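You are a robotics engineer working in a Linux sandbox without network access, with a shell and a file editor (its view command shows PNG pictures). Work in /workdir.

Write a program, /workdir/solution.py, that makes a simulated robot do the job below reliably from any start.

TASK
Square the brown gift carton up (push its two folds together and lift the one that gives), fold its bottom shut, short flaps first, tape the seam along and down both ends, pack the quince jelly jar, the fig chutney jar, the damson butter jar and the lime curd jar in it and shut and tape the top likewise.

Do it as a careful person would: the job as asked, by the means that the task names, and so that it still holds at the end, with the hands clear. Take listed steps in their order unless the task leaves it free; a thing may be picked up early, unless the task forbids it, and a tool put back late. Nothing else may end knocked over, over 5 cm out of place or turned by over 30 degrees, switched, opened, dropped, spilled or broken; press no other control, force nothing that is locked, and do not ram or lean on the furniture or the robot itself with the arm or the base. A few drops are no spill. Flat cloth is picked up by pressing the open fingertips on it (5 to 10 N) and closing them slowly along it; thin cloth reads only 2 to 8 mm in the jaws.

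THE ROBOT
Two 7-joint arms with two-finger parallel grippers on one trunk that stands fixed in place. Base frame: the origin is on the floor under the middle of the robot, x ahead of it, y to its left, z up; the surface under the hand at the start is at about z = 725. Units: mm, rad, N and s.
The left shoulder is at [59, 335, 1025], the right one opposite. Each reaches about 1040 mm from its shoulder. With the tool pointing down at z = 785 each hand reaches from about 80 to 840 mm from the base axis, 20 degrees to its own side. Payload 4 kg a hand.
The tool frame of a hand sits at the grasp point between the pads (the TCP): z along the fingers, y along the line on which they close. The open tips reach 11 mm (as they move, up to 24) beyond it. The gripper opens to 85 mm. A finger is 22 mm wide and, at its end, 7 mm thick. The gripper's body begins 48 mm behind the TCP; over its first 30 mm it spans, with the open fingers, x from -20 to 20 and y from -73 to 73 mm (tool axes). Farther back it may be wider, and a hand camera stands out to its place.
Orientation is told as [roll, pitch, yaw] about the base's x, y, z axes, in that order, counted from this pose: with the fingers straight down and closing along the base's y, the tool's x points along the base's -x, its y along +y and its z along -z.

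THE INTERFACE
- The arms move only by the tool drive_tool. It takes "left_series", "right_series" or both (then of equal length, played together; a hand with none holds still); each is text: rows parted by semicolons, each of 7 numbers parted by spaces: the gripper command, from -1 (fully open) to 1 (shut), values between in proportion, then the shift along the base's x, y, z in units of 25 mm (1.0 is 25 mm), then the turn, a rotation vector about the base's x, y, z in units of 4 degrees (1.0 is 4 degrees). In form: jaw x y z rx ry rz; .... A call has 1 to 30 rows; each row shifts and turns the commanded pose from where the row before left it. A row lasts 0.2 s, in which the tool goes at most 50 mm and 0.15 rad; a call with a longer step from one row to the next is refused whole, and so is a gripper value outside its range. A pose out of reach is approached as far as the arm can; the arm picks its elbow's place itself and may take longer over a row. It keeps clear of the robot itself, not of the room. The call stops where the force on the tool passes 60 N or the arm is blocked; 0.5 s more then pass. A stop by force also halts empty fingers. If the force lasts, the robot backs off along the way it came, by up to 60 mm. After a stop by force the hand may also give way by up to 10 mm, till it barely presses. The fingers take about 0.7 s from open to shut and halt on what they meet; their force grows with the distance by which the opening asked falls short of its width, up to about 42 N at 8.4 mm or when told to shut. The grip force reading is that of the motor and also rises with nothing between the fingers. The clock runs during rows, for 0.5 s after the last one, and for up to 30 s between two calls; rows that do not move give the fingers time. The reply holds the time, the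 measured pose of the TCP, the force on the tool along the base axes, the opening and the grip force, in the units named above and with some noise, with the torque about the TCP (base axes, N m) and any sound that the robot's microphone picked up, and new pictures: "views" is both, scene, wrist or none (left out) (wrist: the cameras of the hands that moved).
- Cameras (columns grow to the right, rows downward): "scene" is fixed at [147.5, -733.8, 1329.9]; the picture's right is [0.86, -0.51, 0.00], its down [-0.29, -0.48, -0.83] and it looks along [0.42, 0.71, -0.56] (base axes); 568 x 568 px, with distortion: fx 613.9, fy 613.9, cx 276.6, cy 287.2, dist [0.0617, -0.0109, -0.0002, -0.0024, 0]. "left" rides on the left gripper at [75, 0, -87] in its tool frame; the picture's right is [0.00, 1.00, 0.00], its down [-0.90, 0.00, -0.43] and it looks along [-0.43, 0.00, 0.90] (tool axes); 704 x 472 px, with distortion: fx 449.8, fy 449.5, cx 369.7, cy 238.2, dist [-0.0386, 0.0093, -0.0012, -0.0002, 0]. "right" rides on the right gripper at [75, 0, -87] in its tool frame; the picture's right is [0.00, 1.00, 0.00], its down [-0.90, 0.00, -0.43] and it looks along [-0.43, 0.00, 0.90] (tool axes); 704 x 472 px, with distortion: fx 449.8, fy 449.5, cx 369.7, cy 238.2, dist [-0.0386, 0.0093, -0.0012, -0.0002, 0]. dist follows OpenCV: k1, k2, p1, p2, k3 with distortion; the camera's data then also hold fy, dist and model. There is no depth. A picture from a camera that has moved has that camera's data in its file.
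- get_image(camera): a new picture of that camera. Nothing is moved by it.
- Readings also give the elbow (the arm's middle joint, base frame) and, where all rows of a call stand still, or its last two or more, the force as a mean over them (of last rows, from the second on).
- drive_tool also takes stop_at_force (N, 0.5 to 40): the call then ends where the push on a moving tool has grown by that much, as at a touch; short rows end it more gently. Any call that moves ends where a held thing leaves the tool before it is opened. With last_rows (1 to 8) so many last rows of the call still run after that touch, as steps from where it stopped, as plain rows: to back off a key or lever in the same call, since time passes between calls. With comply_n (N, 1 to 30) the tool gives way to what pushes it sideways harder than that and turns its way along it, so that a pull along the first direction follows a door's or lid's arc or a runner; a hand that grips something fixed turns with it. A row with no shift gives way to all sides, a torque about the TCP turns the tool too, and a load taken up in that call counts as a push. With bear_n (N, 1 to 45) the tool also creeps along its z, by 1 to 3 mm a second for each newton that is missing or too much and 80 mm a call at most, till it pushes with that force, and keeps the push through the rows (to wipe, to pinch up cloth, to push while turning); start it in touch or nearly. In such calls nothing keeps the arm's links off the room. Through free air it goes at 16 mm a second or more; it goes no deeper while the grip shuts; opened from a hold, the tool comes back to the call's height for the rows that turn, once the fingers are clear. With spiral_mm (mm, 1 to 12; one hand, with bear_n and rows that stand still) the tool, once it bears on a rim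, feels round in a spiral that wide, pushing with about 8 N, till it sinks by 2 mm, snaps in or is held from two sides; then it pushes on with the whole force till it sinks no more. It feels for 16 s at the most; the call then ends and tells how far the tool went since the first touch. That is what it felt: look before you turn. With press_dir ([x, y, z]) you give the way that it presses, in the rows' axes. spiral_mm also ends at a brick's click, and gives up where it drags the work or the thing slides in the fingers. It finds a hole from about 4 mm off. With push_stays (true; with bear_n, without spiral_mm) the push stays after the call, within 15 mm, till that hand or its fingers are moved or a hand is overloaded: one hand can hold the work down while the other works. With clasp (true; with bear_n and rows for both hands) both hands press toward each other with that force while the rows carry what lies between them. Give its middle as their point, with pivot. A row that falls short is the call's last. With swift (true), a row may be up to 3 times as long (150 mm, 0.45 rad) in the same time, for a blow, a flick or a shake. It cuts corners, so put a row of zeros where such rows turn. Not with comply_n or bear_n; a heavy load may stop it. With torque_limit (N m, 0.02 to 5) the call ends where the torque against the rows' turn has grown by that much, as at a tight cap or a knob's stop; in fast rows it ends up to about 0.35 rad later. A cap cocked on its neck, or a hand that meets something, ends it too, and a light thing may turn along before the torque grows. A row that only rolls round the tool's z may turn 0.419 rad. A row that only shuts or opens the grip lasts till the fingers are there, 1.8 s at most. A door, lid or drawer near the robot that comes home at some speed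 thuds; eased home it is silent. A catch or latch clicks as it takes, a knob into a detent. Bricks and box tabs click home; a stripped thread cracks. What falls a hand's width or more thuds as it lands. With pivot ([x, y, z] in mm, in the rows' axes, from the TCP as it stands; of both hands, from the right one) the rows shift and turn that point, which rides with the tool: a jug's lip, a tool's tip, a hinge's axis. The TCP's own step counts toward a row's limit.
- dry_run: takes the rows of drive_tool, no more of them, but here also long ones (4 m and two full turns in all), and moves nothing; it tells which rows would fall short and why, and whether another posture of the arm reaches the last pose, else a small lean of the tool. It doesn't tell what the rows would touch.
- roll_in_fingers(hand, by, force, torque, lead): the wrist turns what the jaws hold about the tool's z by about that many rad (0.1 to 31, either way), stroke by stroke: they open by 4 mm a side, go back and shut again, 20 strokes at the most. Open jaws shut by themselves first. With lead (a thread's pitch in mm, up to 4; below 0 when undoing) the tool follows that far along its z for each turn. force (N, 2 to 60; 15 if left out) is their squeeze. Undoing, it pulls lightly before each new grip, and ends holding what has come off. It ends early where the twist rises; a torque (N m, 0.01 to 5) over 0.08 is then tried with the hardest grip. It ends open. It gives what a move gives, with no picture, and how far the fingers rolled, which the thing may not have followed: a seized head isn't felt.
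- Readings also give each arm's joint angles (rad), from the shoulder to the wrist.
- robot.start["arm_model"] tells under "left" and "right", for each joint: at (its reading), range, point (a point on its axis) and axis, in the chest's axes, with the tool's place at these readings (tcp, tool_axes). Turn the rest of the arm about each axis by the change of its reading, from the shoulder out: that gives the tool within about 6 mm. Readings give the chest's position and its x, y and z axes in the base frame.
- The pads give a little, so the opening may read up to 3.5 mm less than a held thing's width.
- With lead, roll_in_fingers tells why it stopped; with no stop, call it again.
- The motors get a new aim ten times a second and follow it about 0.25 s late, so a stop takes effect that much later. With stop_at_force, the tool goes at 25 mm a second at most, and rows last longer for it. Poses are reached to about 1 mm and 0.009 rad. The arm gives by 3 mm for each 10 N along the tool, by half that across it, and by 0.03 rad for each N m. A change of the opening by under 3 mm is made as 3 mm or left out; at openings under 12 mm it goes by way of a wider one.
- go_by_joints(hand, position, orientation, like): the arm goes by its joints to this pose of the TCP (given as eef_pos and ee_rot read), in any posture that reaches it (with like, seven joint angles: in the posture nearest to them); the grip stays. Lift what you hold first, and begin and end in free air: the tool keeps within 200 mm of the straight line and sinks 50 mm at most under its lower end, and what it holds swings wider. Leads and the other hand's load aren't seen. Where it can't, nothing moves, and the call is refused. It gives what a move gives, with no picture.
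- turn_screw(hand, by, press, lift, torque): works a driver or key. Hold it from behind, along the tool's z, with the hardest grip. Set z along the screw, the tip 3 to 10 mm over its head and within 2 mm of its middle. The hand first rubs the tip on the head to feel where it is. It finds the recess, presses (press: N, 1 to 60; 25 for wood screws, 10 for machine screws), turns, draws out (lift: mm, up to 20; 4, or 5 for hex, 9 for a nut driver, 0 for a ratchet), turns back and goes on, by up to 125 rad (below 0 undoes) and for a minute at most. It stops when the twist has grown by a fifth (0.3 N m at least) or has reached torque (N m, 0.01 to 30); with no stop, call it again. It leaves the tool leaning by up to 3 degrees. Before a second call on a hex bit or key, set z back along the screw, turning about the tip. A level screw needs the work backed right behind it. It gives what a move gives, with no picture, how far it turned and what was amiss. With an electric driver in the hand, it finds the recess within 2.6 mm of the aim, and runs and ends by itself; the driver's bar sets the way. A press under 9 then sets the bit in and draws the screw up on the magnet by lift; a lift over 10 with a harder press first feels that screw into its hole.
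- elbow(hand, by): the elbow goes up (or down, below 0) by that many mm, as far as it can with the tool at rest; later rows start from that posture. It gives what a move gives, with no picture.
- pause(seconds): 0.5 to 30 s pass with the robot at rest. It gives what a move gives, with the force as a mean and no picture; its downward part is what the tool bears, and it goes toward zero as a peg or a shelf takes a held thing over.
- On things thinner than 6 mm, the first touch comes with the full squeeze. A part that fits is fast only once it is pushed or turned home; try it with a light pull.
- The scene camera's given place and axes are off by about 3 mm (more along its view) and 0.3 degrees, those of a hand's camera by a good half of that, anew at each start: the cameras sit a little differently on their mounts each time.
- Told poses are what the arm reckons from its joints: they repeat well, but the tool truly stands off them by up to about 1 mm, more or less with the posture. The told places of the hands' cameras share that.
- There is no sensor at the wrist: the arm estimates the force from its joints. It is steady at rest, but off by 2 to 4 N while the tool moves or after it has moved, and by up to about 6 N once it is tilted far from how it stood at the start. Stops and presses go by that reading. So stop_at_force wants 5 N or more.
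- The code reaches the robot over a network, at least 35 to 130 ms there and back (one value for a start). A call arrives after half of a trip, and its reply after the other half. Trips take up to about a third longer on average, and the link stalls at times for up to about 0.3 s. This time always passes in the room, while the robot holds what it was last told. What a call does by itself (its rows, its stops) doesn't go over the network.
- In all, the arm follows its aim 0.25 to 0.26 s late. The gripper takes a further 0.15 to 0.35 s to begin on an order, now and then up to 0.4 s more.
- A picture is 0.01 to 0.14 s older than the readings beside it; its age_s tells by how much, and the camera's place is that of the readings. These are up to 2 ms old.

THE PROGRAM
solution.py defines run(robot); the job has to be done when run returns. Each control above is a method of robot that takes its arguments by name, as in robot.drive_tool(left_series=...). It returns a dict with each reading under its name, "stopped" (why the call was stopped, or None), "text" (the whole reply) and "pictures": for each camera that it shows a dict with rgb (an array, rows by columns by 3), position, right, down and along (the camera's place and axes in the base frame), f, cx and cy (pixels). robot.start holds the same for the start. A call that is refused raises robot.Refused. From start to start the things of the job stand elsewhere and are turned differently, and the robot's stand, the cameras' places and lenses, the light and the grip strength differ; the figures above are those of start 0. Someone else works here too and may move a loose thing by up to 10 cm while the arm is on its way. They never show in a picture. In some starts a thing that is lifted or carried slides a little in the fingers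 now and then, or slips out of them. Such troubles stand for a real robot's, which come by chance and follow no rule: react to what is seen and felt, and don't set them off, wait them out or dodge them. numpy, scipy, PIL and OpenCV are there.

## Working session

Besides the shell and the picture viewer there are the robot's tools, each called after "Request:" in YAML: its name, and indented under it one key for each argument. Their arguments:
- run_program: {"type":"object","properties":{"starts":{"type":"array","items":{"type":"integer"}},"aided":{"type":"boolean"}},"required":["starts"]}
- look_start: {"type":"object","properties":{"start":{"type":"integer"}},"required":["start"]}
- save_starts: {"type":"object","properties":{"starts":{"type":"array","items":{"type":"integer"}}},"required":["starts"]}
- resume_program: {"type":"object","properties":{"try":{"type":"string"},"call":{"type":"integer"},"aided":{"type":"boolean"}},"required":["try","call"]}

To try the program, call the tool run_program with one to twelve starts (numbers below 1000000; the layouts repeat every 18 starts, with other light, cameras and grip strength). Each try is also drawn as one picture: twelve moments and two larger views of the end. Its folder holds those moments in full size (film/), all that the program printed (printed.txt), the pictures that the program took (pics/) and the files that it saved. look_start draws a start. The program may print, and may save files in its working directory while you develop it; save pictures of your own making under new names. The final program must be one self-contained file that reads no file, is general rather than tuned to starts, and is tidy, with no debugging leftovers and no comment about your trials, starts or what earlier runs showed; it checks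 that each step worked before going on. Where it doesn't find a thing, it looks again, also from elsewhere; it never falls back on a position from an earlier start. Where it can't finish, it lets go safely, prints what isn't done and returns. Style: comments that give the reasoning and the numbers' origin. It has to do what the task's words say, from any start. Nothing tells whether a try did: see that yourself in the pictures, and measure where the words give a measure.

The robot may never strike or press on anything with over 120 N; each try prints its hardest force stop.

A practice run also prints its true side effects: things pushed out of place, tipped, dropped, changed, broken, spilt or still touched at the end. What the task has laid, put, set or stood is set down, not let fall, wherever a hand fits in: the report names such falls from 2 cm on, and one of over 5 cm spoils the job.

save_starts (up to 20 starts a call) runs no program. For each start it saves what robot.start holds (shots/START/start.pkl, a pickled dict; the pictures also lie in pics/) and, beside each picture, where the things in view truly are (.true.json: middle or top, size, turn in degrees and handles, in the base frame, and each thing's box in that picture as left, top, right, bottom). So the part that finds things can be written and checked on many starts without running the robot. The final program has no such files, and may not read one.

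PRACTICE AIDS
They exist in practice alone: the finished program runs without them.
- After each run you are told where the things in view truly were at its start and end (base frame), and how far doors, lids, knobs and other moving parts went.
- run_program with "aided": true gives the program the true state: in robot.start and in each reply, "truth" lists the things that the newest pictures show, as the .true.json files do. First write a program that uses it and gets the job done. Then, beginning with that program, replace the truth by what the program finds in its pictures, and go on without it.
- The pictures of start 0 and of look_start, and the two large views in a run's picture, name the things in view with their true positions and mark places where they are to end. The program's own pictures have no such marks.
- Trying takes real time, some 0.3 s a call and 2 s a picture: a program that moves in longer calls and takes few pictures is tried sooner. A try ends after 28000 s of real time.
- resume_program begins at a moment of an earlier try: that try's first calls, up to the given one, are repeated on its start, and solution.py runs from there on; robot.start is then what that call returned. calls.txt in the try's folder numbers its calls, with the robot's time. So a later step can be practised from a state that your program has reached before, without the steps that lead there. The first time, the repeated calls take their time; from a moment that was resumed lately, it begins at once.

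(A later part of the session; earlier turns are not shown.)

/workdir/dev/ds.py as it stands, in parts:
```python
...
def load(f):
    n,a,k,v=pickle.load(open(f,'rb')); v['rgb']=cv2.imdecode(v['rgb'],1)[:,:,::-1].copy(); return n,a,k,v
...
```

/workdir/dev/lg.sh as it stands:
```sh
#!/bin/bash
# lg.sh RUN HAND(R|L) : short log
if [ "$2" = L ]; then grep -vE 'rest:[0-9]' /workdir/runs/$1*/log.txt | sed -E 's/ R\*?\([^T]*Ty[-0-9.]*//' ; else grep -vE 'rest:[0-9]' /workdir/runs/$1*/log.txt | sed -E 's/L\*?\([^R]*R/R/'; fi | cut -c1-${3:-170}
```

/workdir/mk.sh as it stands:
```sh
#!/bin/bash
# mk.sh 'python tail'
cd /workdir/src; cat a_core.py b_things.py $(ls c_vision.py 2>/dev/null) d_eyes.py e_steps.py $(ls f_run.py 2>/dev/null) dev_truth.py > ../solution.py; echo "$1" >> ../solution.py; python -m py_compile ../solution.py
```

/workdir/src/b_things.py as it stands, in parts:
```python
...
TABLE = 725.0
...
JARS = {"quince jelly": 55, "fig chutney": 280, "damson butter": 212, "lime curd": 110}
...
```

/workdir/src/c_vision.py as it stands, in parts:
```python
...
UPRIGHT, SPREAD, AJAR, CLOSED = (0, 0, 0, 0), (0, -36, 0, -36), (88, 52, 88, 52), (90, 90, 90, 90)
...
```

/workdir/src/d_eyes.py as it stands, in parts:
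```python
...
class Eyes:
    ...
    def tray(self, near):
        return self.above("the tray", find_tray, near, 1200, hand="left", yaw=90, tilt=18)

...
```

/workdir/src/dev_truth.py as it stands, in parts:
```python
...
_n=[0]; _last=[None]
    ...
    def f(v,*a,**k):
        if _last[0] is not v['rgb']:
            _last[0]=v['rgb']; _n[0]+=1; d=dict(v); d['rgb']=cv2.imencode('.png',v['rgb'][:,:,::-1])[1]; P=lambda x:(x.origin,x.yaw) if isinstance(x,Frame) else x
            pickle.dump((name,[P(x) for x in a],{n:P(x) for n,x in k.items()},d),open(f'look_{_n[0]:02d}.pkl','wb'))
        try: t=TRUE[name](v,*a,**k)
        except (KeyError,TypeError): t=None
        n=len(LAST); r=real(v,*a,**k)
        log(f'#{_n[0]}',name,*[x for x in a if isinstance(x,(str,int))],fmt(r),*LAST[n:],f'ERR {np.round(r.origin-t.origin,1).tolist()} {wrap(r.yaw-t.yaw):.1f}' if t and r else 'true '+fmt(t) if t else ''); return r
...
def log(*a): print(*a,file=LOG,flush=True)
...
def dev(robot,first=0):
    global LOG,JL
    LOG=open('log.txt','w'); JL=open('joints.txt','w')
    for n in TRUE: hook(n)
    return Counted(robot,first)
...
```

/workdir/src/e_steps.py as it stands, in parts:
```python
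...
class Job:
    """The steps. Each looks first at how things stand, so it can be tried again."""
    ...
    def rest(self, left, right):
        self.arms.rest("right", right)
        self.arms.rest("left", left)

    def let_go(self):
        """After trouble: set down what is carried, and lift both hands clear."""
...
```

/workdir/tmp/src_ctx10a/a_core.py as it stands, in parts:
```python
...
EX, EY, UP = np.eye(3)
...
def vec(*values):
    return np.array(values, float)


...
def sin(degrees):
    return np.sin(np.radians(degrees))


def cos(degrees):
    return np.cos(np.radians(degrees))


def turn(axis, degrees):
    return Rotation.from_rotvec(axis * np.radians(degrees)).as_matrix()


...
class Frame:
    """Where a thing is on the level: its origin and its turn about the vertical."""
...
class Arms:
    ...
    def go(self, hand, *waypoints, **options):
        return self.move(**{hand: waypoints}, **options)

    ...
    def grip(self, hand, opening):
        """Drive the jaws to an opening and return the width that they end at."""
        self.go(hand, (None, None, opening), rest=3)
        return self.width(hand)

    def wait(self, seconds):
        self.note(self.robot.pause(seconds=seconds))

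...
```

Request:
resume_program:
  try: "055_start2"
  call: 346
  aided: true

```text
start 2: the program ran to its end; ended at 1204 s after 179 calls; force stops 0; side effects: none; picture: runs/068_start2/film.png
truly, at the start (base frame, mm): brown gift carton middle [513.0, -157.0, 727.0], turned 177.0 degrees; quince jelly jar middle [432.0, 168.0, 760.0], turned 179.0 degrees; brown gift carton inside top [515.0, -115.0, 798.0], turned 177.0 degrees; fig chutney jar middle [347.0, 153.0, 760.0], turned -172.0 degrees; damson butter jar middle [448.0, 80.0, 760.0], turned -163.0 degrees; lime curd jar middle [364.0, 64.0, 760.0], turned -154.0 degrees; brown gift carton left top flap middle [535.0, -238.0, 733.0], turned to 0.0 degrees (shut 90.0, open 0.0); brown gift carton left wall middle [538.0, -158.0, 733.0], turned to 2.0 degrees (shut 90.0, open 0.0); brown gift carton front top flap middle [509.0, -241.0, 727.0], turned to 0.0 degrees (shut 90.0, open 0.0); yellow jar tray middle [398.0, 116.0, 731.0], turned -169.0 degrees; brown gift carton back top flap middle [369.0, -234.0, 736.0], turned to 0.0 degrees (shut 90.0, open 0.0); brown gift carton back wall middle [373.0, -150.0, 736.0], turned to 178.0 degrees (shut 90.0, open 0.0); brown gift carton left bottom flap middle [542.0, -78.0, 733.0], turned to 0.0 degrees (shut 90.0, open 0.0); brown gift carton front bottom flap middle [517.0, -73.0, 727.0], turned to 0.0 degrees (shut 90.0, open 0.0); brown gift carton back bottom flap middle [377.0, -66.0, 736.0], turned to 0.0 degrees (shut 90.0, open 0.0); parcel leaflet middle [830.0, -250.0, 858.0], turned -90.0 degrees
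truly, at the end (base frame, mm): brown gift carton middle [471.0, -274.0, 775.0], turned 180.0 degrees; quince jelly jar middle [471.0, -239.0, 760.0], turned 178.0 degrees; brown gift carton inside top [472.0, -203.0, 733.0], turned 180.0 degrees; fig chutney jar middle [468.0, -165.0, 760.0], turned -169.0 degrees; damson butter jar middle [517.0, -202.0, 763.0], turned -164.0 degrees; lime curd jar middle [423.0, -203.0, 763.0], turned 105.0 degrees; brown gift carton front top flap middle [471.0, -295.0, 852.0], turned to -36.2 degrees (shut 90.0, open 0.0); brown gift carton left top flap middle [565.0, -203.0, 855.0], turned to -0.0 degrees (shut 90.0, open 0.0); brown gift carton right top flap middle [372.0, -202.0, 855.0], turned to 0.2 degrees (shut 90.0, open 0.0); brown gift carton back top flap middle [466.0, -110.0, 852.0], turned to -34.8 degrees (shut 90.0, open 0.0); brown gift carton left wall middle [565.0, -203.0, 775.0], turned to 87.3 degrees (shut 90.0, open 0.0); brown gift carton right wall middle [372.0, -202.0, 775.0], turned to 87.3 degrees (shut 90.0, open 0.0); brown gift carton back wall middle [466.0, -131.0, 775.0], turned to 92.7 degrees (shut 90.0, open 0.0); yellow jar tray middle [402.0, 110.0, 731.0], turned -169.0 degrees; brown gift carton front bottom flap middle [471.0, -239.0, 727.0], turned to 90.1 degrees (shut 90.0, open 0.0); brown gift carton left bottom flap middle [530.0, -204.0, 731.0], turned to 89.8 degrees (shut 90.0, open 0.0)
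truly, parts that move: brown gift carton left top flap turns from 90 (shut) to 0 (open) degrees: 0 at the start, 0 to 0 on the way, -0 at the end; brown gift carton left wall turns from 90 (shut) to 0 (open) degrees: 2 at the start, 2 to 87.3 on the way, 87.3 at the end; brown gift carton front top flap turns from 90 (shut) to 0 (open) degrees: 0 at the start, -36.3 to 0 on the way, -36.2 at the end; brown gift carton back top flap turns from 90 (shut) to 0 (open) degrees: 0 at the start, -34.8 to 0 on the way, -34.8 at the end; brown gift carton back wall turns from 90 (shut) to 0 (open) degrees: 178 at the start, 92.7 to 178 on the way, 92.7 at the end; brown gift carton left bottom flap turns from 90 (shut) to 0 (open) degrees: 0 at the start, 0 to 89.8 on the way, 89.8 at the end; brown gift carton front bottom flap turns from 90 (shut) to 0 (open) degrees: 0 at the start, 0 to 90.2 on the way, 90.1 at the end; brown gift carton back bottom flap turns from 90 (shut) to 0 (open) degrees: 0 at the start, 0 to 90.2 on the way, 90.1 at the end
True ['lime curd']
what was carried left the hand
True
```

```bash
cd /workdir; dev/lg.sh 068 L 135 | grep -E 'find_fallen|fetch_jar|stand_jar|grip_jar|TROUBLE|find_jar.*ERR|stopped' | cut -c1-150; dev/lg.sh 068 L 135 | grep -B1 'set_jar_down.*w6[0-9]'
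```

```text
#12 find_fallen lime curd [497.0, -88.3, 754.0] 232.6  0.53 ERR [-2.0, 0.7, -37.0] -127.4
#13 find_fallen lime curd [498.4, -88.1, 754.0] 228.3  0.64 ERR [-0.6, 0.9, -37.0] -131.7
#23 find_fallen lime curd [498.3, -87.9, 754.0] 227.6  0.58 ERR [-0.7, 1.1, -37.0] -132.4
[394] 943 fetch_jar:1533 L*(498,-18,794) F1,3,-3 w85.2
[395] 947 grip_jar:1561 L*(500,-87,755) F3,7,-2 w85.6
[396] 949 grip_jar:1561 L*(498,-88,755) F1,3,-1 w49.2
[397] 950 fetch_jar:1535 L*(498,-18,794) F1,3,-6 w49.2
[410] 967 fetch_jar:1537 L*(445,200,828) F0,3,-4 w61.6
#33 find_fallen lime curd [397.1, 145.6, 754.0] 225.2  0.66 ERR [0.1, -1.4, -37.0] -134.8
[431] 1012 stand_jar_up:1545 L*(449,151,1080) F-0,2,2 w85.2
[432] 1024 stand_jar_up:1545 L*(450,151,1081) F-1,1,-0 w85.2
[433] 1026 stand_jar_up:1547 L*(397,159,805) F1,1,-1 w85.2
[434] 1030 grip_jar:1561 L*(398,145,757) F-0,1,-1 w85.2
[435] 1032 grip_jar:1561 L*(398,145,757) F0,1,-1 w49.6
[436] 1033 stand_jar_up:1549 L*(400,149,827) F1,0,-3 w44.8 stopped in row 4 (left hand): the held thing left the tool; the commanded po
TROUBLE what was carried left the hand
#43 find_fallen lime curd [403.4, 125.1, 754.0] 212.7  0.86 ERR [-0.6, -0.9, -37.0] -147.3
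[461] 1086 stand_jar_up:1545 L*(450,150,1079) F-1,1,-1 w85.2
[462] 1099 stand_jar_up:1545 L*(450,150,1081) F-1,0,-0 w85.2
[463] 1101 stand_jar_up:1547 L*(403,137,805) F-1,3,-1 w85.2
[464] 1104 grip_jar:1561 L*(403,125,757) F0,3,-0 w85.2
[465] 1106 grip_jar:1561 L*(403,124,758) F1,4,3 w48.8
[466] 1110 stand_jar_up:1549 L*(399,150,826) F-0,3,-2 w48.8
[478] 1125 stand_jar_up:1552 L*(399,144,757) F-2,3,-1 w72.4
[479] 1126 grip_jar:1561 L*(399,144,757) F-3,3,-1 w72.4
[480] 1128 grip_jar:1561 L*(400,144,757) F-3,2,-1 w49.2
[481] 1131 stand_jar_up:1554 L*(400,149,826) F3,3,-5 w49.2
[493] 1147 stand_jar_up:1556 L*(399,150,996) F-2,1,-1 w85.2
#45 find_jar lime curd [399.8, 145.7, 791.0] -2.5  1.0 ERR [0.8, -0.3, 0.0] -2.5
[505] 1171 grip_jar:1561 L*(399,146,779) F-2,2,1 w72.4
[506] 1173 grip_jar:1561 L*(399,146,780) F-1,1,-0 w49.6
#46 find_jar lime curd [421.4, -203.8, 791.0] 0.0  1.0 ERR [-1.6, -0.8, 0.0] 0.0
[408] 963 set_jar_down:1575 L*(400,150,758) F0,4,8 w49.2
[409] 965 set_jar_down:1577 L*(400,150,758) F1,3,-3 w61.6
--
[476] 1120 set_jar_down:1575 L*(400,149,758) F-0,0,8 w48.8
[477] 1123 set_jar_down:1577 L*(400,149,758) F1,0,-1 w61.2
--
[491] 1142 set_jar_down:1575 L*(399,149,768) F2,4,7 w49.2
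[492] 1144 set_jar_down:1577 L*(399,149,768) F1,2,-3 w61.6
--
[518] 1192 set_jar_down:1575 L*(422,-204,783) F1,1,6 w49.6
[519] 1194 set_jar_down:1577 L*(422,-204,783) F1,-1,-1 w62.0
```

```bash
cd /workdir && cat > dev/tail_jar.py <<'E'
import random
def attempts(job,f,n=6):
    for _ in range(n):
        try: f(); return True
        except Trouble as t: log('TROUBLE',t); job.let_go()
class Dropped(Exception): pass
_gj=Job.grip_jar; DROP=[0]
def gj(self,take):
    _gj(self,take)
    if DROP[0] and sys._getframe(1).f_code.co_name=='pack':
        a=self.arms; d=random.uniform(0,360); self.put_down=None
        with suppress(Trouble):
            a.go('left',(take+random.uniform(60,120)*UP,turn(vec(cos(d),sin(d),0),random.uniform(22,38))@a.aim['left'][1])); a.grip('left',70)
        a.wait(3); self.let_go(); raise Dropped
Job.grip_jar=gj
def run(robot):
    job=Job(dev(robot,FIRST)); job.station=vec(*STATION,TABLE); job.carton=Frame(job.station,0); job.stages=[UPRIGHT,SPREAD]; random.seed(FIRST)
    job.rest(90,-90); job.tray=job.eyes.tray(vec(500,110,0))
    for n in JARS:
        if n!=KEEP: attempts(job,partial(job.pack,n))
    DROP[0]=1; job.strays=[KEEP]
    for i in range(9):
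        n=_n[0]
        try: attempts(job,job.pack_strays); print('FAILED',i,n,_n[0]); return
        except Dropped:
            g=next((t for m in range(n+1,_n[0]+1) if (t:=pickle.load(open(f'look_{m:02d}.pkl','rb'))[3]['truth'].get(KEEP+' jar'))),None)
            print('ok',n,_n[0],g and (g['centre'],g.get('tilt')))
E
for s in 123 121 34 78; do grep -m1 "== ('pack'" runs/066_start$s/log.txt; grep 'find_box top' runs/066_start$s/log.txt | head -1 | cut -c1-50; done; ./mk.sh "FIRST=0;STATION=(470,-218);KEEP='quince jelly'
$(cat dev/tail_jar.py)"
```

```text
== ('pack', 'quince jelly') 320
#35 find_box top [465.4, -218.4, 823.0] 0.0  ([0.7
== ('pack', 'quince jelly') 265
#25 find_box top [496.9, -162.2, 823.0] -0.3  ([0.
== ('pack', 'quince jelly') 261
#26 find_box top [479.8, -199.4, 823.0] -0.3  ([0.
== ('pack', 'quince jelly') 267
#26 find_box top [478.5, -200.7, 823.0] -0.4  ([0.
```

Request:
resume_program:
  try: "066_start123"
  call: 320
  aided: true

```text
start 123: the program ran to its end; ended at 2173 s after 733 calls; force stops 0; side effects: none; picture: runs/069_start123/film.png
truly, at the start (base frame, mm): brown gift carton middle [444.0, -229.0, 727.0], turned -91.0 degrees; quince jelly jar middle [600.0, -14.0, 760.0], turned 96.0 degrees; brown gift carton inside top [402.0, -228.0, 798.0], turned -91.0 degrees; fig chutney jar middle [574.0, 68.0, 760.0], turned 105.0 degrees; damson butter jar middle [514.0, -41.0, 760.0], turned 114.0 degrees; lime curd jar middle [488.0, 40.0, 760.0], turned 123.0 degrees; yellow jar tray middle [544.0, 13.0, 731.0], turned 108.0 degrees; brown gift carton back wall middle [441.0, -369.0, 736.0], turned to 178.0 degrees (shut 90.0, open 0.0); brown gift carton back bottom flap middle [357.0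, -367.0, 736.0], turned to 0.0 degrees (shut 90.0, open 0.0); teal shorts middle [610.0, 363.0, 761.0], its own corners (two of the hem, then the upper outer ends) [[571.0, 315.0, 730.0], [681.0, 335.0, 730.0], [698.0, 312.0, 754.0], [568.0, 272.0, 734.0]], the middle of its top edge [696.0, 355.0, 774.0], 20% lying open; brown gift carton back top flap middle [524.0, -371.0, 736.0], turned to 0.0 degrees (shut 90.0, open 0.0); brown gift carton left wall middle [444.0, -204.0, 733.0], turned to 2.0 degrees (shut 90.0, open 0.0); brown gift carton front bottom flap middle [360.0, -227.0, 727.0], turned to 0.0 degrees (shut 90.0, open 0.0); brown gift carton left bottom flap middle [365.0, -202.0, 733.0], turned to 0.0 degrees (shut 90.0, open 0.0); shallow washing tub middle [620.0, 365.0, 743.0], turned 0.0 degrees; brown gift carton front top flap middle [528.0, -231.0, 727.0], turned to 0.0 degrees (shut 90.0, open 0.0)
truly, at the end (base frame, mm): brown gift carton middle [470.0, -290.0, 775.0], turned 180.0 degrees; quince jelly jar middle [532.0, 6.0, 760.0], turned -99.0 degrees; fig chutney jar middle [464.0, -184.0, 760.0], turned 104.0 degrees; damson butter jar middle [510.0, -220.0, 763.0], turned -156.0 degrees; lime curd jar middle [418.0, -219.0, 763.0], turned 123.0 degrees; brown gift carton front top flap middle [470.0, -311.0, 852.0], turned to -36.3 degrees (shut 90.0, open 0.0); brown gift carton back top flap middle [464.0, -126.0, 852.0], turned to -35.0 degrees (shut 90.0, open 0.0); yellow jar tray middle [543.0, 6.0, 731.0], turned 109.0 degrees; brown gift carton left top flap middle [564.0, -219.0, 855.0], turned to 0.0 degrees (shut 90.0, open 0.0); brown gift carton right top flap middle [370.0, -218.0, 855.0], turned to -0.0 degrees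 (shut 90.0, open 0.0); red tape gun middle [415.0, -551.0, 754.0], turned -3.0 degrees; brown gift carton back wall middle [464.0, -147.0, 775.0], turned to 92.7 degrees (shut 90.0, open 0.0); brown gift carton left wall middle [564.0, -219.0, 775.0], turned to 87.3 degrees (shut 90.0, open 0.0); brown gift carton right wall middle [370.0, -218.0, 775.0], turned to 87.3 degrees (shut 90.0, open 0.0); brown gift carton front bottom flap middle [470.0, -255.0, 727.0], turned to 90.2 degrees (shut 90.0, open 0.0); teal shorts middle [610.0, 363.0, 761.0], its own corners (two of the hem, then the upper outer ends) [[571.0, 315.0, 730.0], [681.0, 335.0, 730.0], [698.0, 312.0, 754.0], [568.0, 272.0, 734.0]], the middle of its top edge [696.0, 355.0, 774.0], 20% lying open
truly, parts that move: brown gift carton back wall turns from 90 (shut) to 0 (open) degrees: 178 at the start, 45 to 178 on the way, 92.7 at the end; brown gift carton back bottom flap turns from 90 (shut) to 0 (open) degrees: 0 at the start, -2.7 to 90.3 on the way, 90.1 at the end; brown gift carton back top flap turns from 90 (shut) to 0 (open) degrees: 0 at the start, -64.1 to 1.6 on the way, -35 at the end; brown gift carton left wall turns from 90 (shut) to 0 (open) degrees: 2 at the start, 2 to 135 on the way, 87.3 at the end; brown gift carton front bottom flap turns from 90 (shut) to 0 (open) degrees: 0 at the start, -1.5 to 90.6 on the way, 90.2 at the end; brown gift carton left bottom flap turns from 90 (shut) to 0 (open) degrees: 0 at the start, 0 to 98.8 on the way, 89.8 at the end; brown gift carton front top flap turns from 90 (shut) to 0 (open) degrees: 0 at the start, -66.2 to 2.6 on the way, -36.3 at the end; brown gift carton left top flap turns from 90 (shut) to 0 (open) degrees: 0 at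 the start, 0 to 0 on the way, 0 at the end
ok 11 13 ([600.0, -14.0, 760.0], 0)
ok 13 46 ([576.0, 49.0, 754.0], 90)
ok 46 65 ([591.0, 66.0, 754.0], 90)
ok 65 78 ([481.0, 1.0, 754.0], 90)
ok 78 80 ([552.0, 16.0, 760.0], 0)
ok 80 82 ([552.0, 13.0, 760.0], 0)
ok 82 95 ([592.0, -4.0, 754.0], 90)
ok 95 108 ([476.0, 4.0, 754.0], 90)
ok 108 121 ([502.0, 33.0, 754.0], 90)
```

```bash
cd /workdir && grep -E 'find_fallen|TROUBLE|stopped|out of reach' runs/069*/log.txt | sed -E 's/ R\*?\([^T]*Ty[-0-9.]*//' | cut -c1-140 | head -40;  ./mk.sh "FIRST=1;STATION=(478,-200);KEEP='damson butter'
$(cat dev/tail_jar.py)"
```

```text
[133] 1022 pack:1481 L*(599,-13,1078) F-0,-3,1 w85.0 left hand out of reach, approached as far as the arm can: row 5 (row 5: joint 4, 6 at i
[135] 1025 pack:1481 L*(584,-26,1088) F0,-2,-1 w85.0 left hand out of reach, approached as far as the arm can: row 3 (row 3: joint 6 at its 
[136] 1026 pack:1481 L*(589,-32,1083) F-1,-2,2 w85.0 left hand out of reach, approached as far as the arm can: row 1 (row 1: joint 4, 6 at i
[138] 1031 pack:1481 L*(636,27,1058) F-0,-3,-0 w85.0 left hand out of reach, approached as far as the arm can: row 3 (row 3: joint 4, 6 at i
[139] 1032 pack:1481 L*(636,27,1058) F-0,-3,-0 w85.0 left hand out of reach, approached as far as the arm can: row 1 (row 1: joint 4, 6 at i
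[142] 1039 pack:1483 L*(579,40,1097) F0,-3,0 w85.0 left hand out of reach, approached as far as the arm can: row 5 (row 5: joint 6 at its en
#23 find_fallen quince jelly [579.8, 41.0, 754.0] 302.6  0.72 ERR [3.8, -8.0, -37.0] -57.4
#24 find_fallen quince jelly [580.2, 39.9, 754.0] 301.4  0.84 ERR [4.2, -9.1, -37.0] -58.6
[188] 1127 pack:1481 L*(604,-21,1061) F-0,-2,1 w85.0 left hand out of reach, approached as far as the arm can: row 5 (row 5: joint 4, 6 at i
[190] 1132 pack:1481 L*(656,71,1057) F-1,-2,0 w85.0 left hand out of reach, approached as far as the arm can: row 5 (row 5: joint 4, 6 at it
[191] 1133 pack:1481 L*(655,68,1057) F-0,-2,-0 w85.0 left hand out of reach, approached as far as the arm can: row 1 (row 1: joint 4, 6 at i
#34 find_fallen quince jelly [543.4, 46.2, 754.0] 0.3  0.4 0.43 0.32 0.33 0.81 ERR [-1.6, -0.8, -37.0] 0.3
[243] 1227 pack:1481 L*(604,-22,1061) F-1,-2,-0 w85.0 left hand out of reach, approached as far as the arm can: row 5 (row 5: joint 4, 6 at 
[245] 1231 pack:1481 L*(656,71,1058) F-2,-2,0 w85.0 left hand out of reach, approached as far as the arm can: row 5 (row 5: joint 4, 6 at it
[246] 1232 pack:1481 L*(655,68,1058) F-1,-2,-0 w85.0 left hand out of reach, approached as far as the arm can: row 1 (row 1: joint 4, 6 at i
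#44 find_fallen quince jelly [544.0, 53.0, 754.0] 269.9  0.92 ERR [-1.0, 0.0, -37.0] -90.1
[302] 1340 let_go:908 L*(567,54,976) F-1,-1,0 w85.0 left hand out of reach, approached as far as the arm can: row 3 (row 3: joint 6 at its e
[306] 1344 rest:895 L*(568,55,988) F-1,-2,0 w85.0 left hand out of reach, approached as far as the arm can: row 1 (row 1: joint 6 at its end
[317] 1364 pack:1481 L*(648,35,1044) F-1,-2,-1 w85.0 left hand out of reach, approached as far as the arm can: row 3 (row 3: joint 4 at its 
[318] 1365 fetch_jar:1533 L*(653,26,1038) F-1,-2,0 w85.0 left hand out of reach, approached as far as the arm can: row 1 (row 1: joint 4 at 
TROUBLE the left hand did not get to its aim
[334] 1393 pack:1481 L*(604,-20,1063) F-1,-2,0 w85.0 left hand out of reach, approached as far as the arm can: row 5 (row 5: joint 4, 6 at i
[336] 1398 pack:1481 L*(655,67,1058) F-1,-3,1 w85.0 left hand out of reach, approached as far as the arm can: row 5 (row 5: joint 4, 6 at it
[337] 1398 pack:1481 L*(654,66,1058) F-1,-2,0 w85.0 left hand out of reach, approached as far as the arm can: row 1 (row 1: joint 4, 6 at it
#62 find_fallen quince jelly [590.8, 66.5, 754.0] 20.4  0.96 ERR [-0.2, 0.5, -37.0] 20.4
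#63 find_fallen quince jelly [590.0, 66.1, 754.0] 20.5  0.99 ERR [-1.0, 0.1, -37.0] 20.5
[410] 1534 pack:1481 L*(602,-31,1059) F1,-0,-0 w85.0 left hand out of reach, approached as far as the arm can: row 5 (row 5: joint 4, 6 at i
[412] 1539 pack:1481 L*(656,68,1057) F-2,-3,-0 w85.0 left hand out of reach, approached as far as the arm can: row 5 (row 5: joint 4, 6 at i
[413] 1544 pack:1481 L*(653,43,1055) F0,-0,-0 w85.0 left hand out of reach, approached as far as the arm can: row 1 (row 1: joint 3, 4, 5, 6
#75 find_fallen quince jelly [481.4, 2.7, 754.0] 158.1  0.94 ERR [0.4, 1.7, -37.0] 158.1
#76 find_fallen quince jelly [480.8, 1.5, 754.0] 157.4  0.98 ERR [-0.2, 0.5, -37.0] 157.4
[489] 1697 let_go:908 L*(576,29,942) F-2,-0,0 w85.0 left hand out of reach, approached as far as the arm can: row 1 (row 1: joint 6 at its e
[493] 1701 rest:895 L*(574,29,952) F-2,-1,-0 w85.0 left hand out of reach, approached as far as the arm can: row 1 (row 1: joint 6 at its en
[504] 1723 gj:1682 L*(551,14,885) F0,-1,-3 w49.7 left hand out of reach, approached as far as the arm can: row 5 (row 5: joint 6 at its end 
[508] 1731 let_go:907 L*(552,15,888) F-1,-1,0 w85.0 left hand out of reach, approached as far as the arm can: row 1 (row 1: joint 6 at its e
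[512] 1735 rest:895 L*(551,16,913) F-1,-1,1 w85.0 left hand out of reach, approached as far as the arm can: row 1 (row 1: joint 6 at its end
[523] 1759 pack:1481 L*(611,-11,1068) F0,-1,0 w85.0 left hand out of reach, approached as far as the arm can: row 4 (row 4: joint 4, 6 at it
[525] 1764 pack:1481 L*(643,41,1058) F-0,-2,0 w85.0 left hand out of reach, approached as far as the arm can: row 5 (row 5: joint 4, 6 at it
[526] 1765 pack:1481 L*(643,40,1058) F-1,-2,0 w85.0 left hand out of reach, approached as far as the arm can: row 1 (row 1: joint 4, 6 at it
#92 find_fallen quince jelly [591.5, -3.5, 754.0] 342.0  0.96 ERR [-0.5, 0.5, -37.0] -18.0
```

Request:
resume_program:
  try: "066_start34"
  call: 261
  aided: true

```text
start 34: the program ran to its end; ended at 1834 s after 604 calls; force stops 0; side effects: none; picture: runs/070_start34/film.png
truly, at the start (base frame, mm): brown gift carton middle [530.0, -128.0, 727.0], turned -87.0 degrees; quince jelly jar middle [549.0, 172.0, 760.0], turned -97.0 degrees; brown gift carton inside top [487.0, -130.0, 798.0], turned -87.0 degrees; fig chutney jar middle [556.0, 86.0, 760.0], turned -88.0 degrees; damson butter jar middle [638.0, 180.0, 760.0], turned -79.0 degrees; lime curd jar middle [646.0, 94.0, 760.0], turned -70.0 degrees; brown gift carton back bottom flap middle [452.0, -271.0, 736.0], turned to 0.0 degrees (shut 90.0, open 0.0); brown gift carton back wall middle [536.0, -268.0, 736.0], turned to 178.0 degrees (shut 90.0, open 0.0); brown gift carton back top flap middle [620.0, -264.0, 736.0], turned to 0.0 degrees (shut 90.0, open 0.0); brown gift carton front bottom flap middle [446.0, -131.0, 727.0], turned to 0.0 degrees (shut 90.0, open 0.0); brown gift carton left bottom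 flap middle [449.0, -106.0, 733.0], turned to 0.0 degrees (shut 90.0, open 0.0); brown gift carton left wall middle [528.0, -103.0, 733.0], turned to 2.0 degrees (shut 90.0, open 0.0); brown gift carton front top flap middle [613.0, -124.0, 727.0], turned to 0.0 degrees (shut 90.0, open 0.0); brown gift carton left top flap middle [608.0, -99.0, 733.0], turned to 0.0 degrees (shut 90.0, open 0.0); red tape gun middle [468.0, -471.0, 754.0], turned 5.0 degrees; yellow jar tray middle [597.0, 133.0, 731.0], turned -85.0 degrees
truly, at the end (base frame, mm): brown gift carton middle [481.0, -271.0, 775.0], turned 180.0 degrees; quince jelly jar middle [480.0, -235.0, 760.0], turned -101.0 degrees; damson butter jar middle [549.0, 79.0, 754.0], turned 19.0 degrees; lime curd jar middle [433.0, -199.0, 763.0], turned -70.0 degrees; brown gift carton front top flap middle [481.0, -292.0, 852.0], turned to -36.3 degrees (shut 90.0, open 0.0); yellow jar tray middle [604.0, 105.0, 731.0], turned -76.0 degrees; red tape gun middle [476.0, -469.0, 754.0], turned 6.0 degrees; brown gift carton left top flap middle [575.0, -199.0, 855.0], turned to 0.0 degrees (shut 90.0, open 0.0); brown gift carton right top flap middle [381.0, -199.0, 855.0], turned to -0.0 degrees (shut 90.0, open 0.0); brown gift carton back top flap middle [475.0, -107.0, 852.0], turned to -35.6 degrees (shut 90.0, open 0.0); brown gift carton left wall middle [575.0, -199.0, 775.0], turned to 87.2 degrees (shut 90.0, open 0.0); brown gift carton right wall middle [381.0, -199.0, 775.0], turned to 87.2 degrees (shut 90.0, open 0.0); parcel leaflet middle [836.0, -86.0, 858.0], turned -94.0 degrees; teal shorts middle [660.0, 463.0, 761.0], its own corners (two of the hem, then the upper outer ends) [[621.0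, 415.0, 730.0], [731.0, 435.0, 730.0], [748.0, 412.0, 754.0], [618.0, 372.0, 734.0]], the middle of its top edge [746.0, 455.0, 774.0], 20% lying open; brown gift carton back wall middle [475.0, -127.0, 775.0], turned to 92.8 degrees (shut 90.0, open 0.0); shallow washing tub middle [670.0, 465.0, 743.0], turned 0.0 degrees
truly, parts that move: brown gift carton back bottom flap turns from 90 (shut) to 0 (open) degrees: 0 at the start, -3.8 to 90.3 on the way, 90.2 at the end; brown gift carton back wall turns from 90 (shut) to 0 (open) degrees: 178 at the start, 45 to 178 on the way, 92.8 at the end; brown gift carton back top flap turns from 90 (shut) to 0 (open) degrees: 0 at the start, -65 to 1.6 on the way, -35.6 at the end; brown gift carton front bottom flap turns from 90 (shut) to 0 (open) degrees: 0 at the start, -1.5 to 90.6 on the way, 90.2 at the end; brown gift carton left bottom flap turns from 90 (shut) to 0 (open) degrees: 0 at the start, 0 to 99.8 on the way, 89.8 at the end; brown gift carton left wall turns from 90 (shut) to 0 (open) degrees: 2 at the start, 2 to 135 on the way, 87.2 at the end; brown gift carton front top flap turns from 90 (shut) to 0 (open) degrees: 0 at the start, -66.2 to 1.9 on the way, -36.3 at the end; brown gift carton left top flap turns from 90 (shut) to 0 (open) degrees: 0 at the start, 0 to 0 on the way, 0 at the end
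ok 11 13 ([638.0, 180.0, 760.0], 0)
ok 13 15 ([613.0, 193.0, 760.0], 0)
ok 15 17 ([576.0, 188.0, 760.0], 0)
ok 17 30 ([646.0, 205.0, 754.0], 90)
ok 30 45 ([578.0, 110.0, 754.0], 90)
ok 45 47 ([633.0, 166.0, 760.0], 0)
ok 47 59 ([613.0, 168.0, 754.0], 90)
ok 59 74 ([665.0, 125.0, 754.0], 90)
ok 74 97 ([607.0, 264.0, 756.0], 180)
```

```bash
cd /workdir && cp -r src tmp/src_ctx10b; grep DROP runs/065*/log.txt | sed 's/runs\///; s/\/log.txt//' | cut -c1-230
```

```text
065_start123:DROP 0 row 42/38/49 hand [652.0, -222.0, 1100.0] looks 16 20 ([627.0, -124.0, 754.0], -122.0, 0) ["the right hand missed the gun's handle", "the right hand missed the gun's handle", "the right hand missed the gun's ha
065_start126:DROP 0 row 39/38/50 hand [666.0, -306.0, 1136.0] looks 14 18 ([622.0, -229.0, 754.0], -105.0, 0) [] OK
065_start126:DROP 1 row 38/38/50 hand [630.0, -318.0, 1122.0] looks 22 29 ([717.0, -323.0, 752.0], -78.0, 176) [] OK
065_start126:DROP 2 row 29/38/50 hand [494.0, -463.0, 1016.0] looks 33 39 ([608.0, -542.0, 752.0], 160.0, 176) [] OK
065_start126:DROP 3 row 36/38/50 hand [577.0, -360.0, 1093.0] looks 43 47 ([637.0, -246.0, 754.0], -162.0, 0) [] OK
065_start126:DROP 4 row 31/38/50 hand [497.0, -442.0, 1033.0] looks 53 75 ([629.0, -537.0, 774.0], 144.0, 90) ['the tape gun is not to be seen', 'the tape gun is not to be seen', 'the tape gun is not to be seen'] FAIL
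065_start127:DROP 0 row 52/44/56 hand [671.0, -206.0, 1029.0] looks 15 19 ([736.0, -170.0, 752.0], -96.0, 176) ['the right hand did not get to its aim', 'the right hand did not get to its aim', 'the right hand did not get to its a
065_start128:DROP 0 row 36/38/50 hand [581.0, -362.0, 1093.0] looks 16 20 ([643.0, -212.0, 754.0], -138.0, 0) [] OK
065_start128:DROP 1 row 42/38/50 hand [674.0, -202.0, 1136.0] looks 25 45 ([660.0, -250.0, 774.0], -48.0, 90) ['the tape gun is not to be seen', 'the tape gun is not to be seen', 'the tape gun is not to be seen'] FAIL
065_start2:DROP 0 row 39/38/50 hand [668.0, -303.0, 1136.0] looks 16 22 ([640.0, -437.0, 753.0], -67.0, 174) [] OK
065_start2:DROP 1 row 45/38/50 hand [681.0, -203.0, 1029.0] looks 26 46 ([721.0, -175.0, 802.0], -161.0, 90) ['the tape gun is not to be seen', 'the tape gun is not to be seen', 'the tape gun is not to be seen'] FAIL
065_start31:DROP 0 row 28/39/52 hand [475.0, -418.0, 1001.0] looks 16 19 ([510.0, -424.0, 754.0], 103.0, 0) [] OK
065_start31:DROP 1 row 47/38/51 hand [693.0, -164.0, 1028.0] looks 23 43 ([725.0, -148.0, 808.0], -168.0, 90) ['the tape gun is not to be seen', 'the tape gun is not to be seen', 'the tape gun is not to be seen'] FAIL
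```

```bash
cd /workdir && ./mk.sh '' && wc -l solution.py src/* && cat src/f_run.py src/dev_truth.py
```

```text
  1669 solution.py
   290 src/a_core.py
    42 src/b_things.py
   363 src/c_vision.py
   112 src/d_eyes.py
    14 src/dev_survey.py
    65 src/dev_truth.py
   770 src/e_steps.py
    26 src/f_run.py
  3351 total

def run(robot):
    job = Job(robot)
    steps = [("find the tray and the tape gun", job.survey),
             ("square the carton up", job.square_up),
             ("stand it bottom up", job.stand_up),
             ("shut and tape the bottom", partial(job.shut, "bottom")),
             ("turn the carton over", job.turn_over),
             ("spread its top flaps", job.spread_flaps),
             *((f"pack the {name} jar", partial(job.pack, name)) for name in JARS),
             ("pack any jar that has slipped and gone astray", job.pack_strays),
             ("shut and tape the top", partial(job.shut, "top"))]
    for number, (name, step) in enumerate(steps):
        for _ in range(6):
            try:
                step()
                break
            except Trouble as trouble:
                print(f"{name}: {trouble}")
                job.let_go()
        else:
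            print("Not done:", "; ".join(name for name, _ in steps[number:]))
            return
    with suppress(Trouble):
        job.rest(0, 0)
    print("The carton is packed, shut and taped.")

# ================= dev: logging =================
import pickle,time,sys
P_='brown gift carton'; SEEN={}
_look=Arms.look
def look(self,hand,camera_at,yaw,tilt):
    v=_look(self,hand,camera_at,yaw,tilt); v['truth']={t['name']:t for t in self.reading.get('truth') or []}; return v
Arms.look=look
def t_flat(v):
    c=v['truth'].get(P_)
    if c: f=Frame(at_height(c['centre'],TABLE),wrap(c['yaw']+90)); return Frame(f.at(0,-70),f.yaw)
def t_tube(v):
    T=v['truth']; t=T[P_+' back bottom flap']; H=vec(*t['pivot']); yaw=wrap(heading(t['axis'])+90,180)
    f=Frame(H,yaw); f=Frame(f.at(WALL/2,0),yaw); f.corner=np.degrees(np.arcsin(min(1,(H[2]-726.75)/144))); return f
def t_box(v,end,*a,**k):
    T=v['truth']; K=[f'{P_} {n} {end} flap' for n in('left','right','front','back')]
    P=[vec(*T[k]['pivot']) for k in K if k in T]
    f,b=(T.get(k) for k in K[2:])
    C=(vec(*f['pivot'])+vec(*b['pivot']))/2; r=Frame(C,wrap(heading(f['axis']),180))
    if len(P)==4: r=Frame(at_height(np.mean(P,0),C[2]),wrap(heading(P[1]-P[0]),180))
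    r.flaps=[T[k]['now'] if k in T else None for k in K]; return r
def t_gun(v):
    g=v['truth'].get('red tape gun')
    if g: return Frame(g['centre'],g['yaw'])
def t_jar(v,name):
    j=v['truth'].get(name+' jar')
    if j: return Frame(at_height(j['centre'],LID_HEIGHT),0)
TRUE=dict(find_flat=t_flat,find_tube=t_tube,find_box=t_box,find_gun=t_gun,find_jar=t_jar,find_tray=None,find_tape=None,find_slide=None,find_fallen=t_jar)
_n=[0]; _last=[None]
def fmt(f): return str(f if f is None else np.round(f,2)) if not isinstance(f,Frame) else f"{np.round(f.origin,1).tolist()} {f.yaw:.1f} "+(f'corner {f.corner:.0f}' if hasattr(f,'corner') else '')
def hook(name):
    real=globals()[name]
    def f(v,*a,**k):
        if _last[0] is not v['rgb']:
            _last[0]=v['rgb']; _n[0]+=1; d=dict(v); d['rgb']=cv2.imencode('.png',v['rgb'][:,:,::-1])[1]; P=lambda x:(x.origin,x.yaw) if isinstance(x,Frame) else x
            pickle.dump((name,[P(x) for x in a],{n:P(x) for n,x in k.items()},d),open(f'look_{_n[0]:02d}.pkl','wb'))
        try: t=TRUE[name](v,*a,**k)
        except (KeyError,TypeError): t=None
        n=len(LAST); r=real(v,*a,**k)
        log(f'#{_n[0]}',name,*[x for x in a if isinstance(x,(str,int))],fmt(r),*LAST[n:],f'ERR {np.round(r.origin-t.origin,1).tolist()} {wrap(r.yaw-t.yaw):.1f}' if t and r else 'true '+fmt(t) if t else ''); return r
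    globals()[name]=f
def log(*a): print(*a,file=LOG,flush=True)
class Counted:
    def __init__(s,r,k): s.r=r; s.k=k; s.start=r.start; s.Refused=r.Refused; s.step=None
    def __getattr__(s,name):
        def call(**kw):
            fr=sys._getframe(1); where=''; top=''
            while fr:
                if isinstance(fr.f_locals.get('self'),Job): where=where or f'{fr.f_code.co_name}:{fr.f_lineno}'; top=(fr.f_code.co_name,fr.f_locals.get('end') or fr.f_locals.get('name'))
                fr=fr.f_back
            if top!=s.step: s.step=top; log('==',top,s.k)
            o=getattr(s.r,name)(**kw); s.k+=1
            i=lambda v:','.join(f'{x:.0f}' for x in v)
            extra=[l[:150] for l in o['text'].split('\n') if l and not l.startswith(('clock','left_','right_','chest','left joints allow','right joints allow','pictures','truth','taken','left joint','right joint'))]
            hs=[h for h in HANDS if h+'_series' in kw or kw.get('hand')==h]
            if 'clock' in o: log(f"[{s.k}] {o['clock']:.0f} {where} "+' '.join(f"{h[0].upper()}{'*' if h in hs else ''}({i(o[h+'_eef_pos'])}) F{i(o[h+'_force'])} w{o[h+'_grip_width']:.1f}" for h in HANDS),f"Ty{o['right_wrist_torque'][1]}",*extra); print(s.k,where,*[i(np.degrees(o[h+'_joint angles'])) for h in HANDS],file=JL,flush=True)
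            return o
        return call
def dev(robot,first=0):
    global LOG,JL
    LOG=open('log.txt','w'); JL=open('joints.txt','w')
    for n in TRUE: hook(n)
    return Counted(robot,first)
final_run=run
def run(robot): final_run(dev(robot))
```

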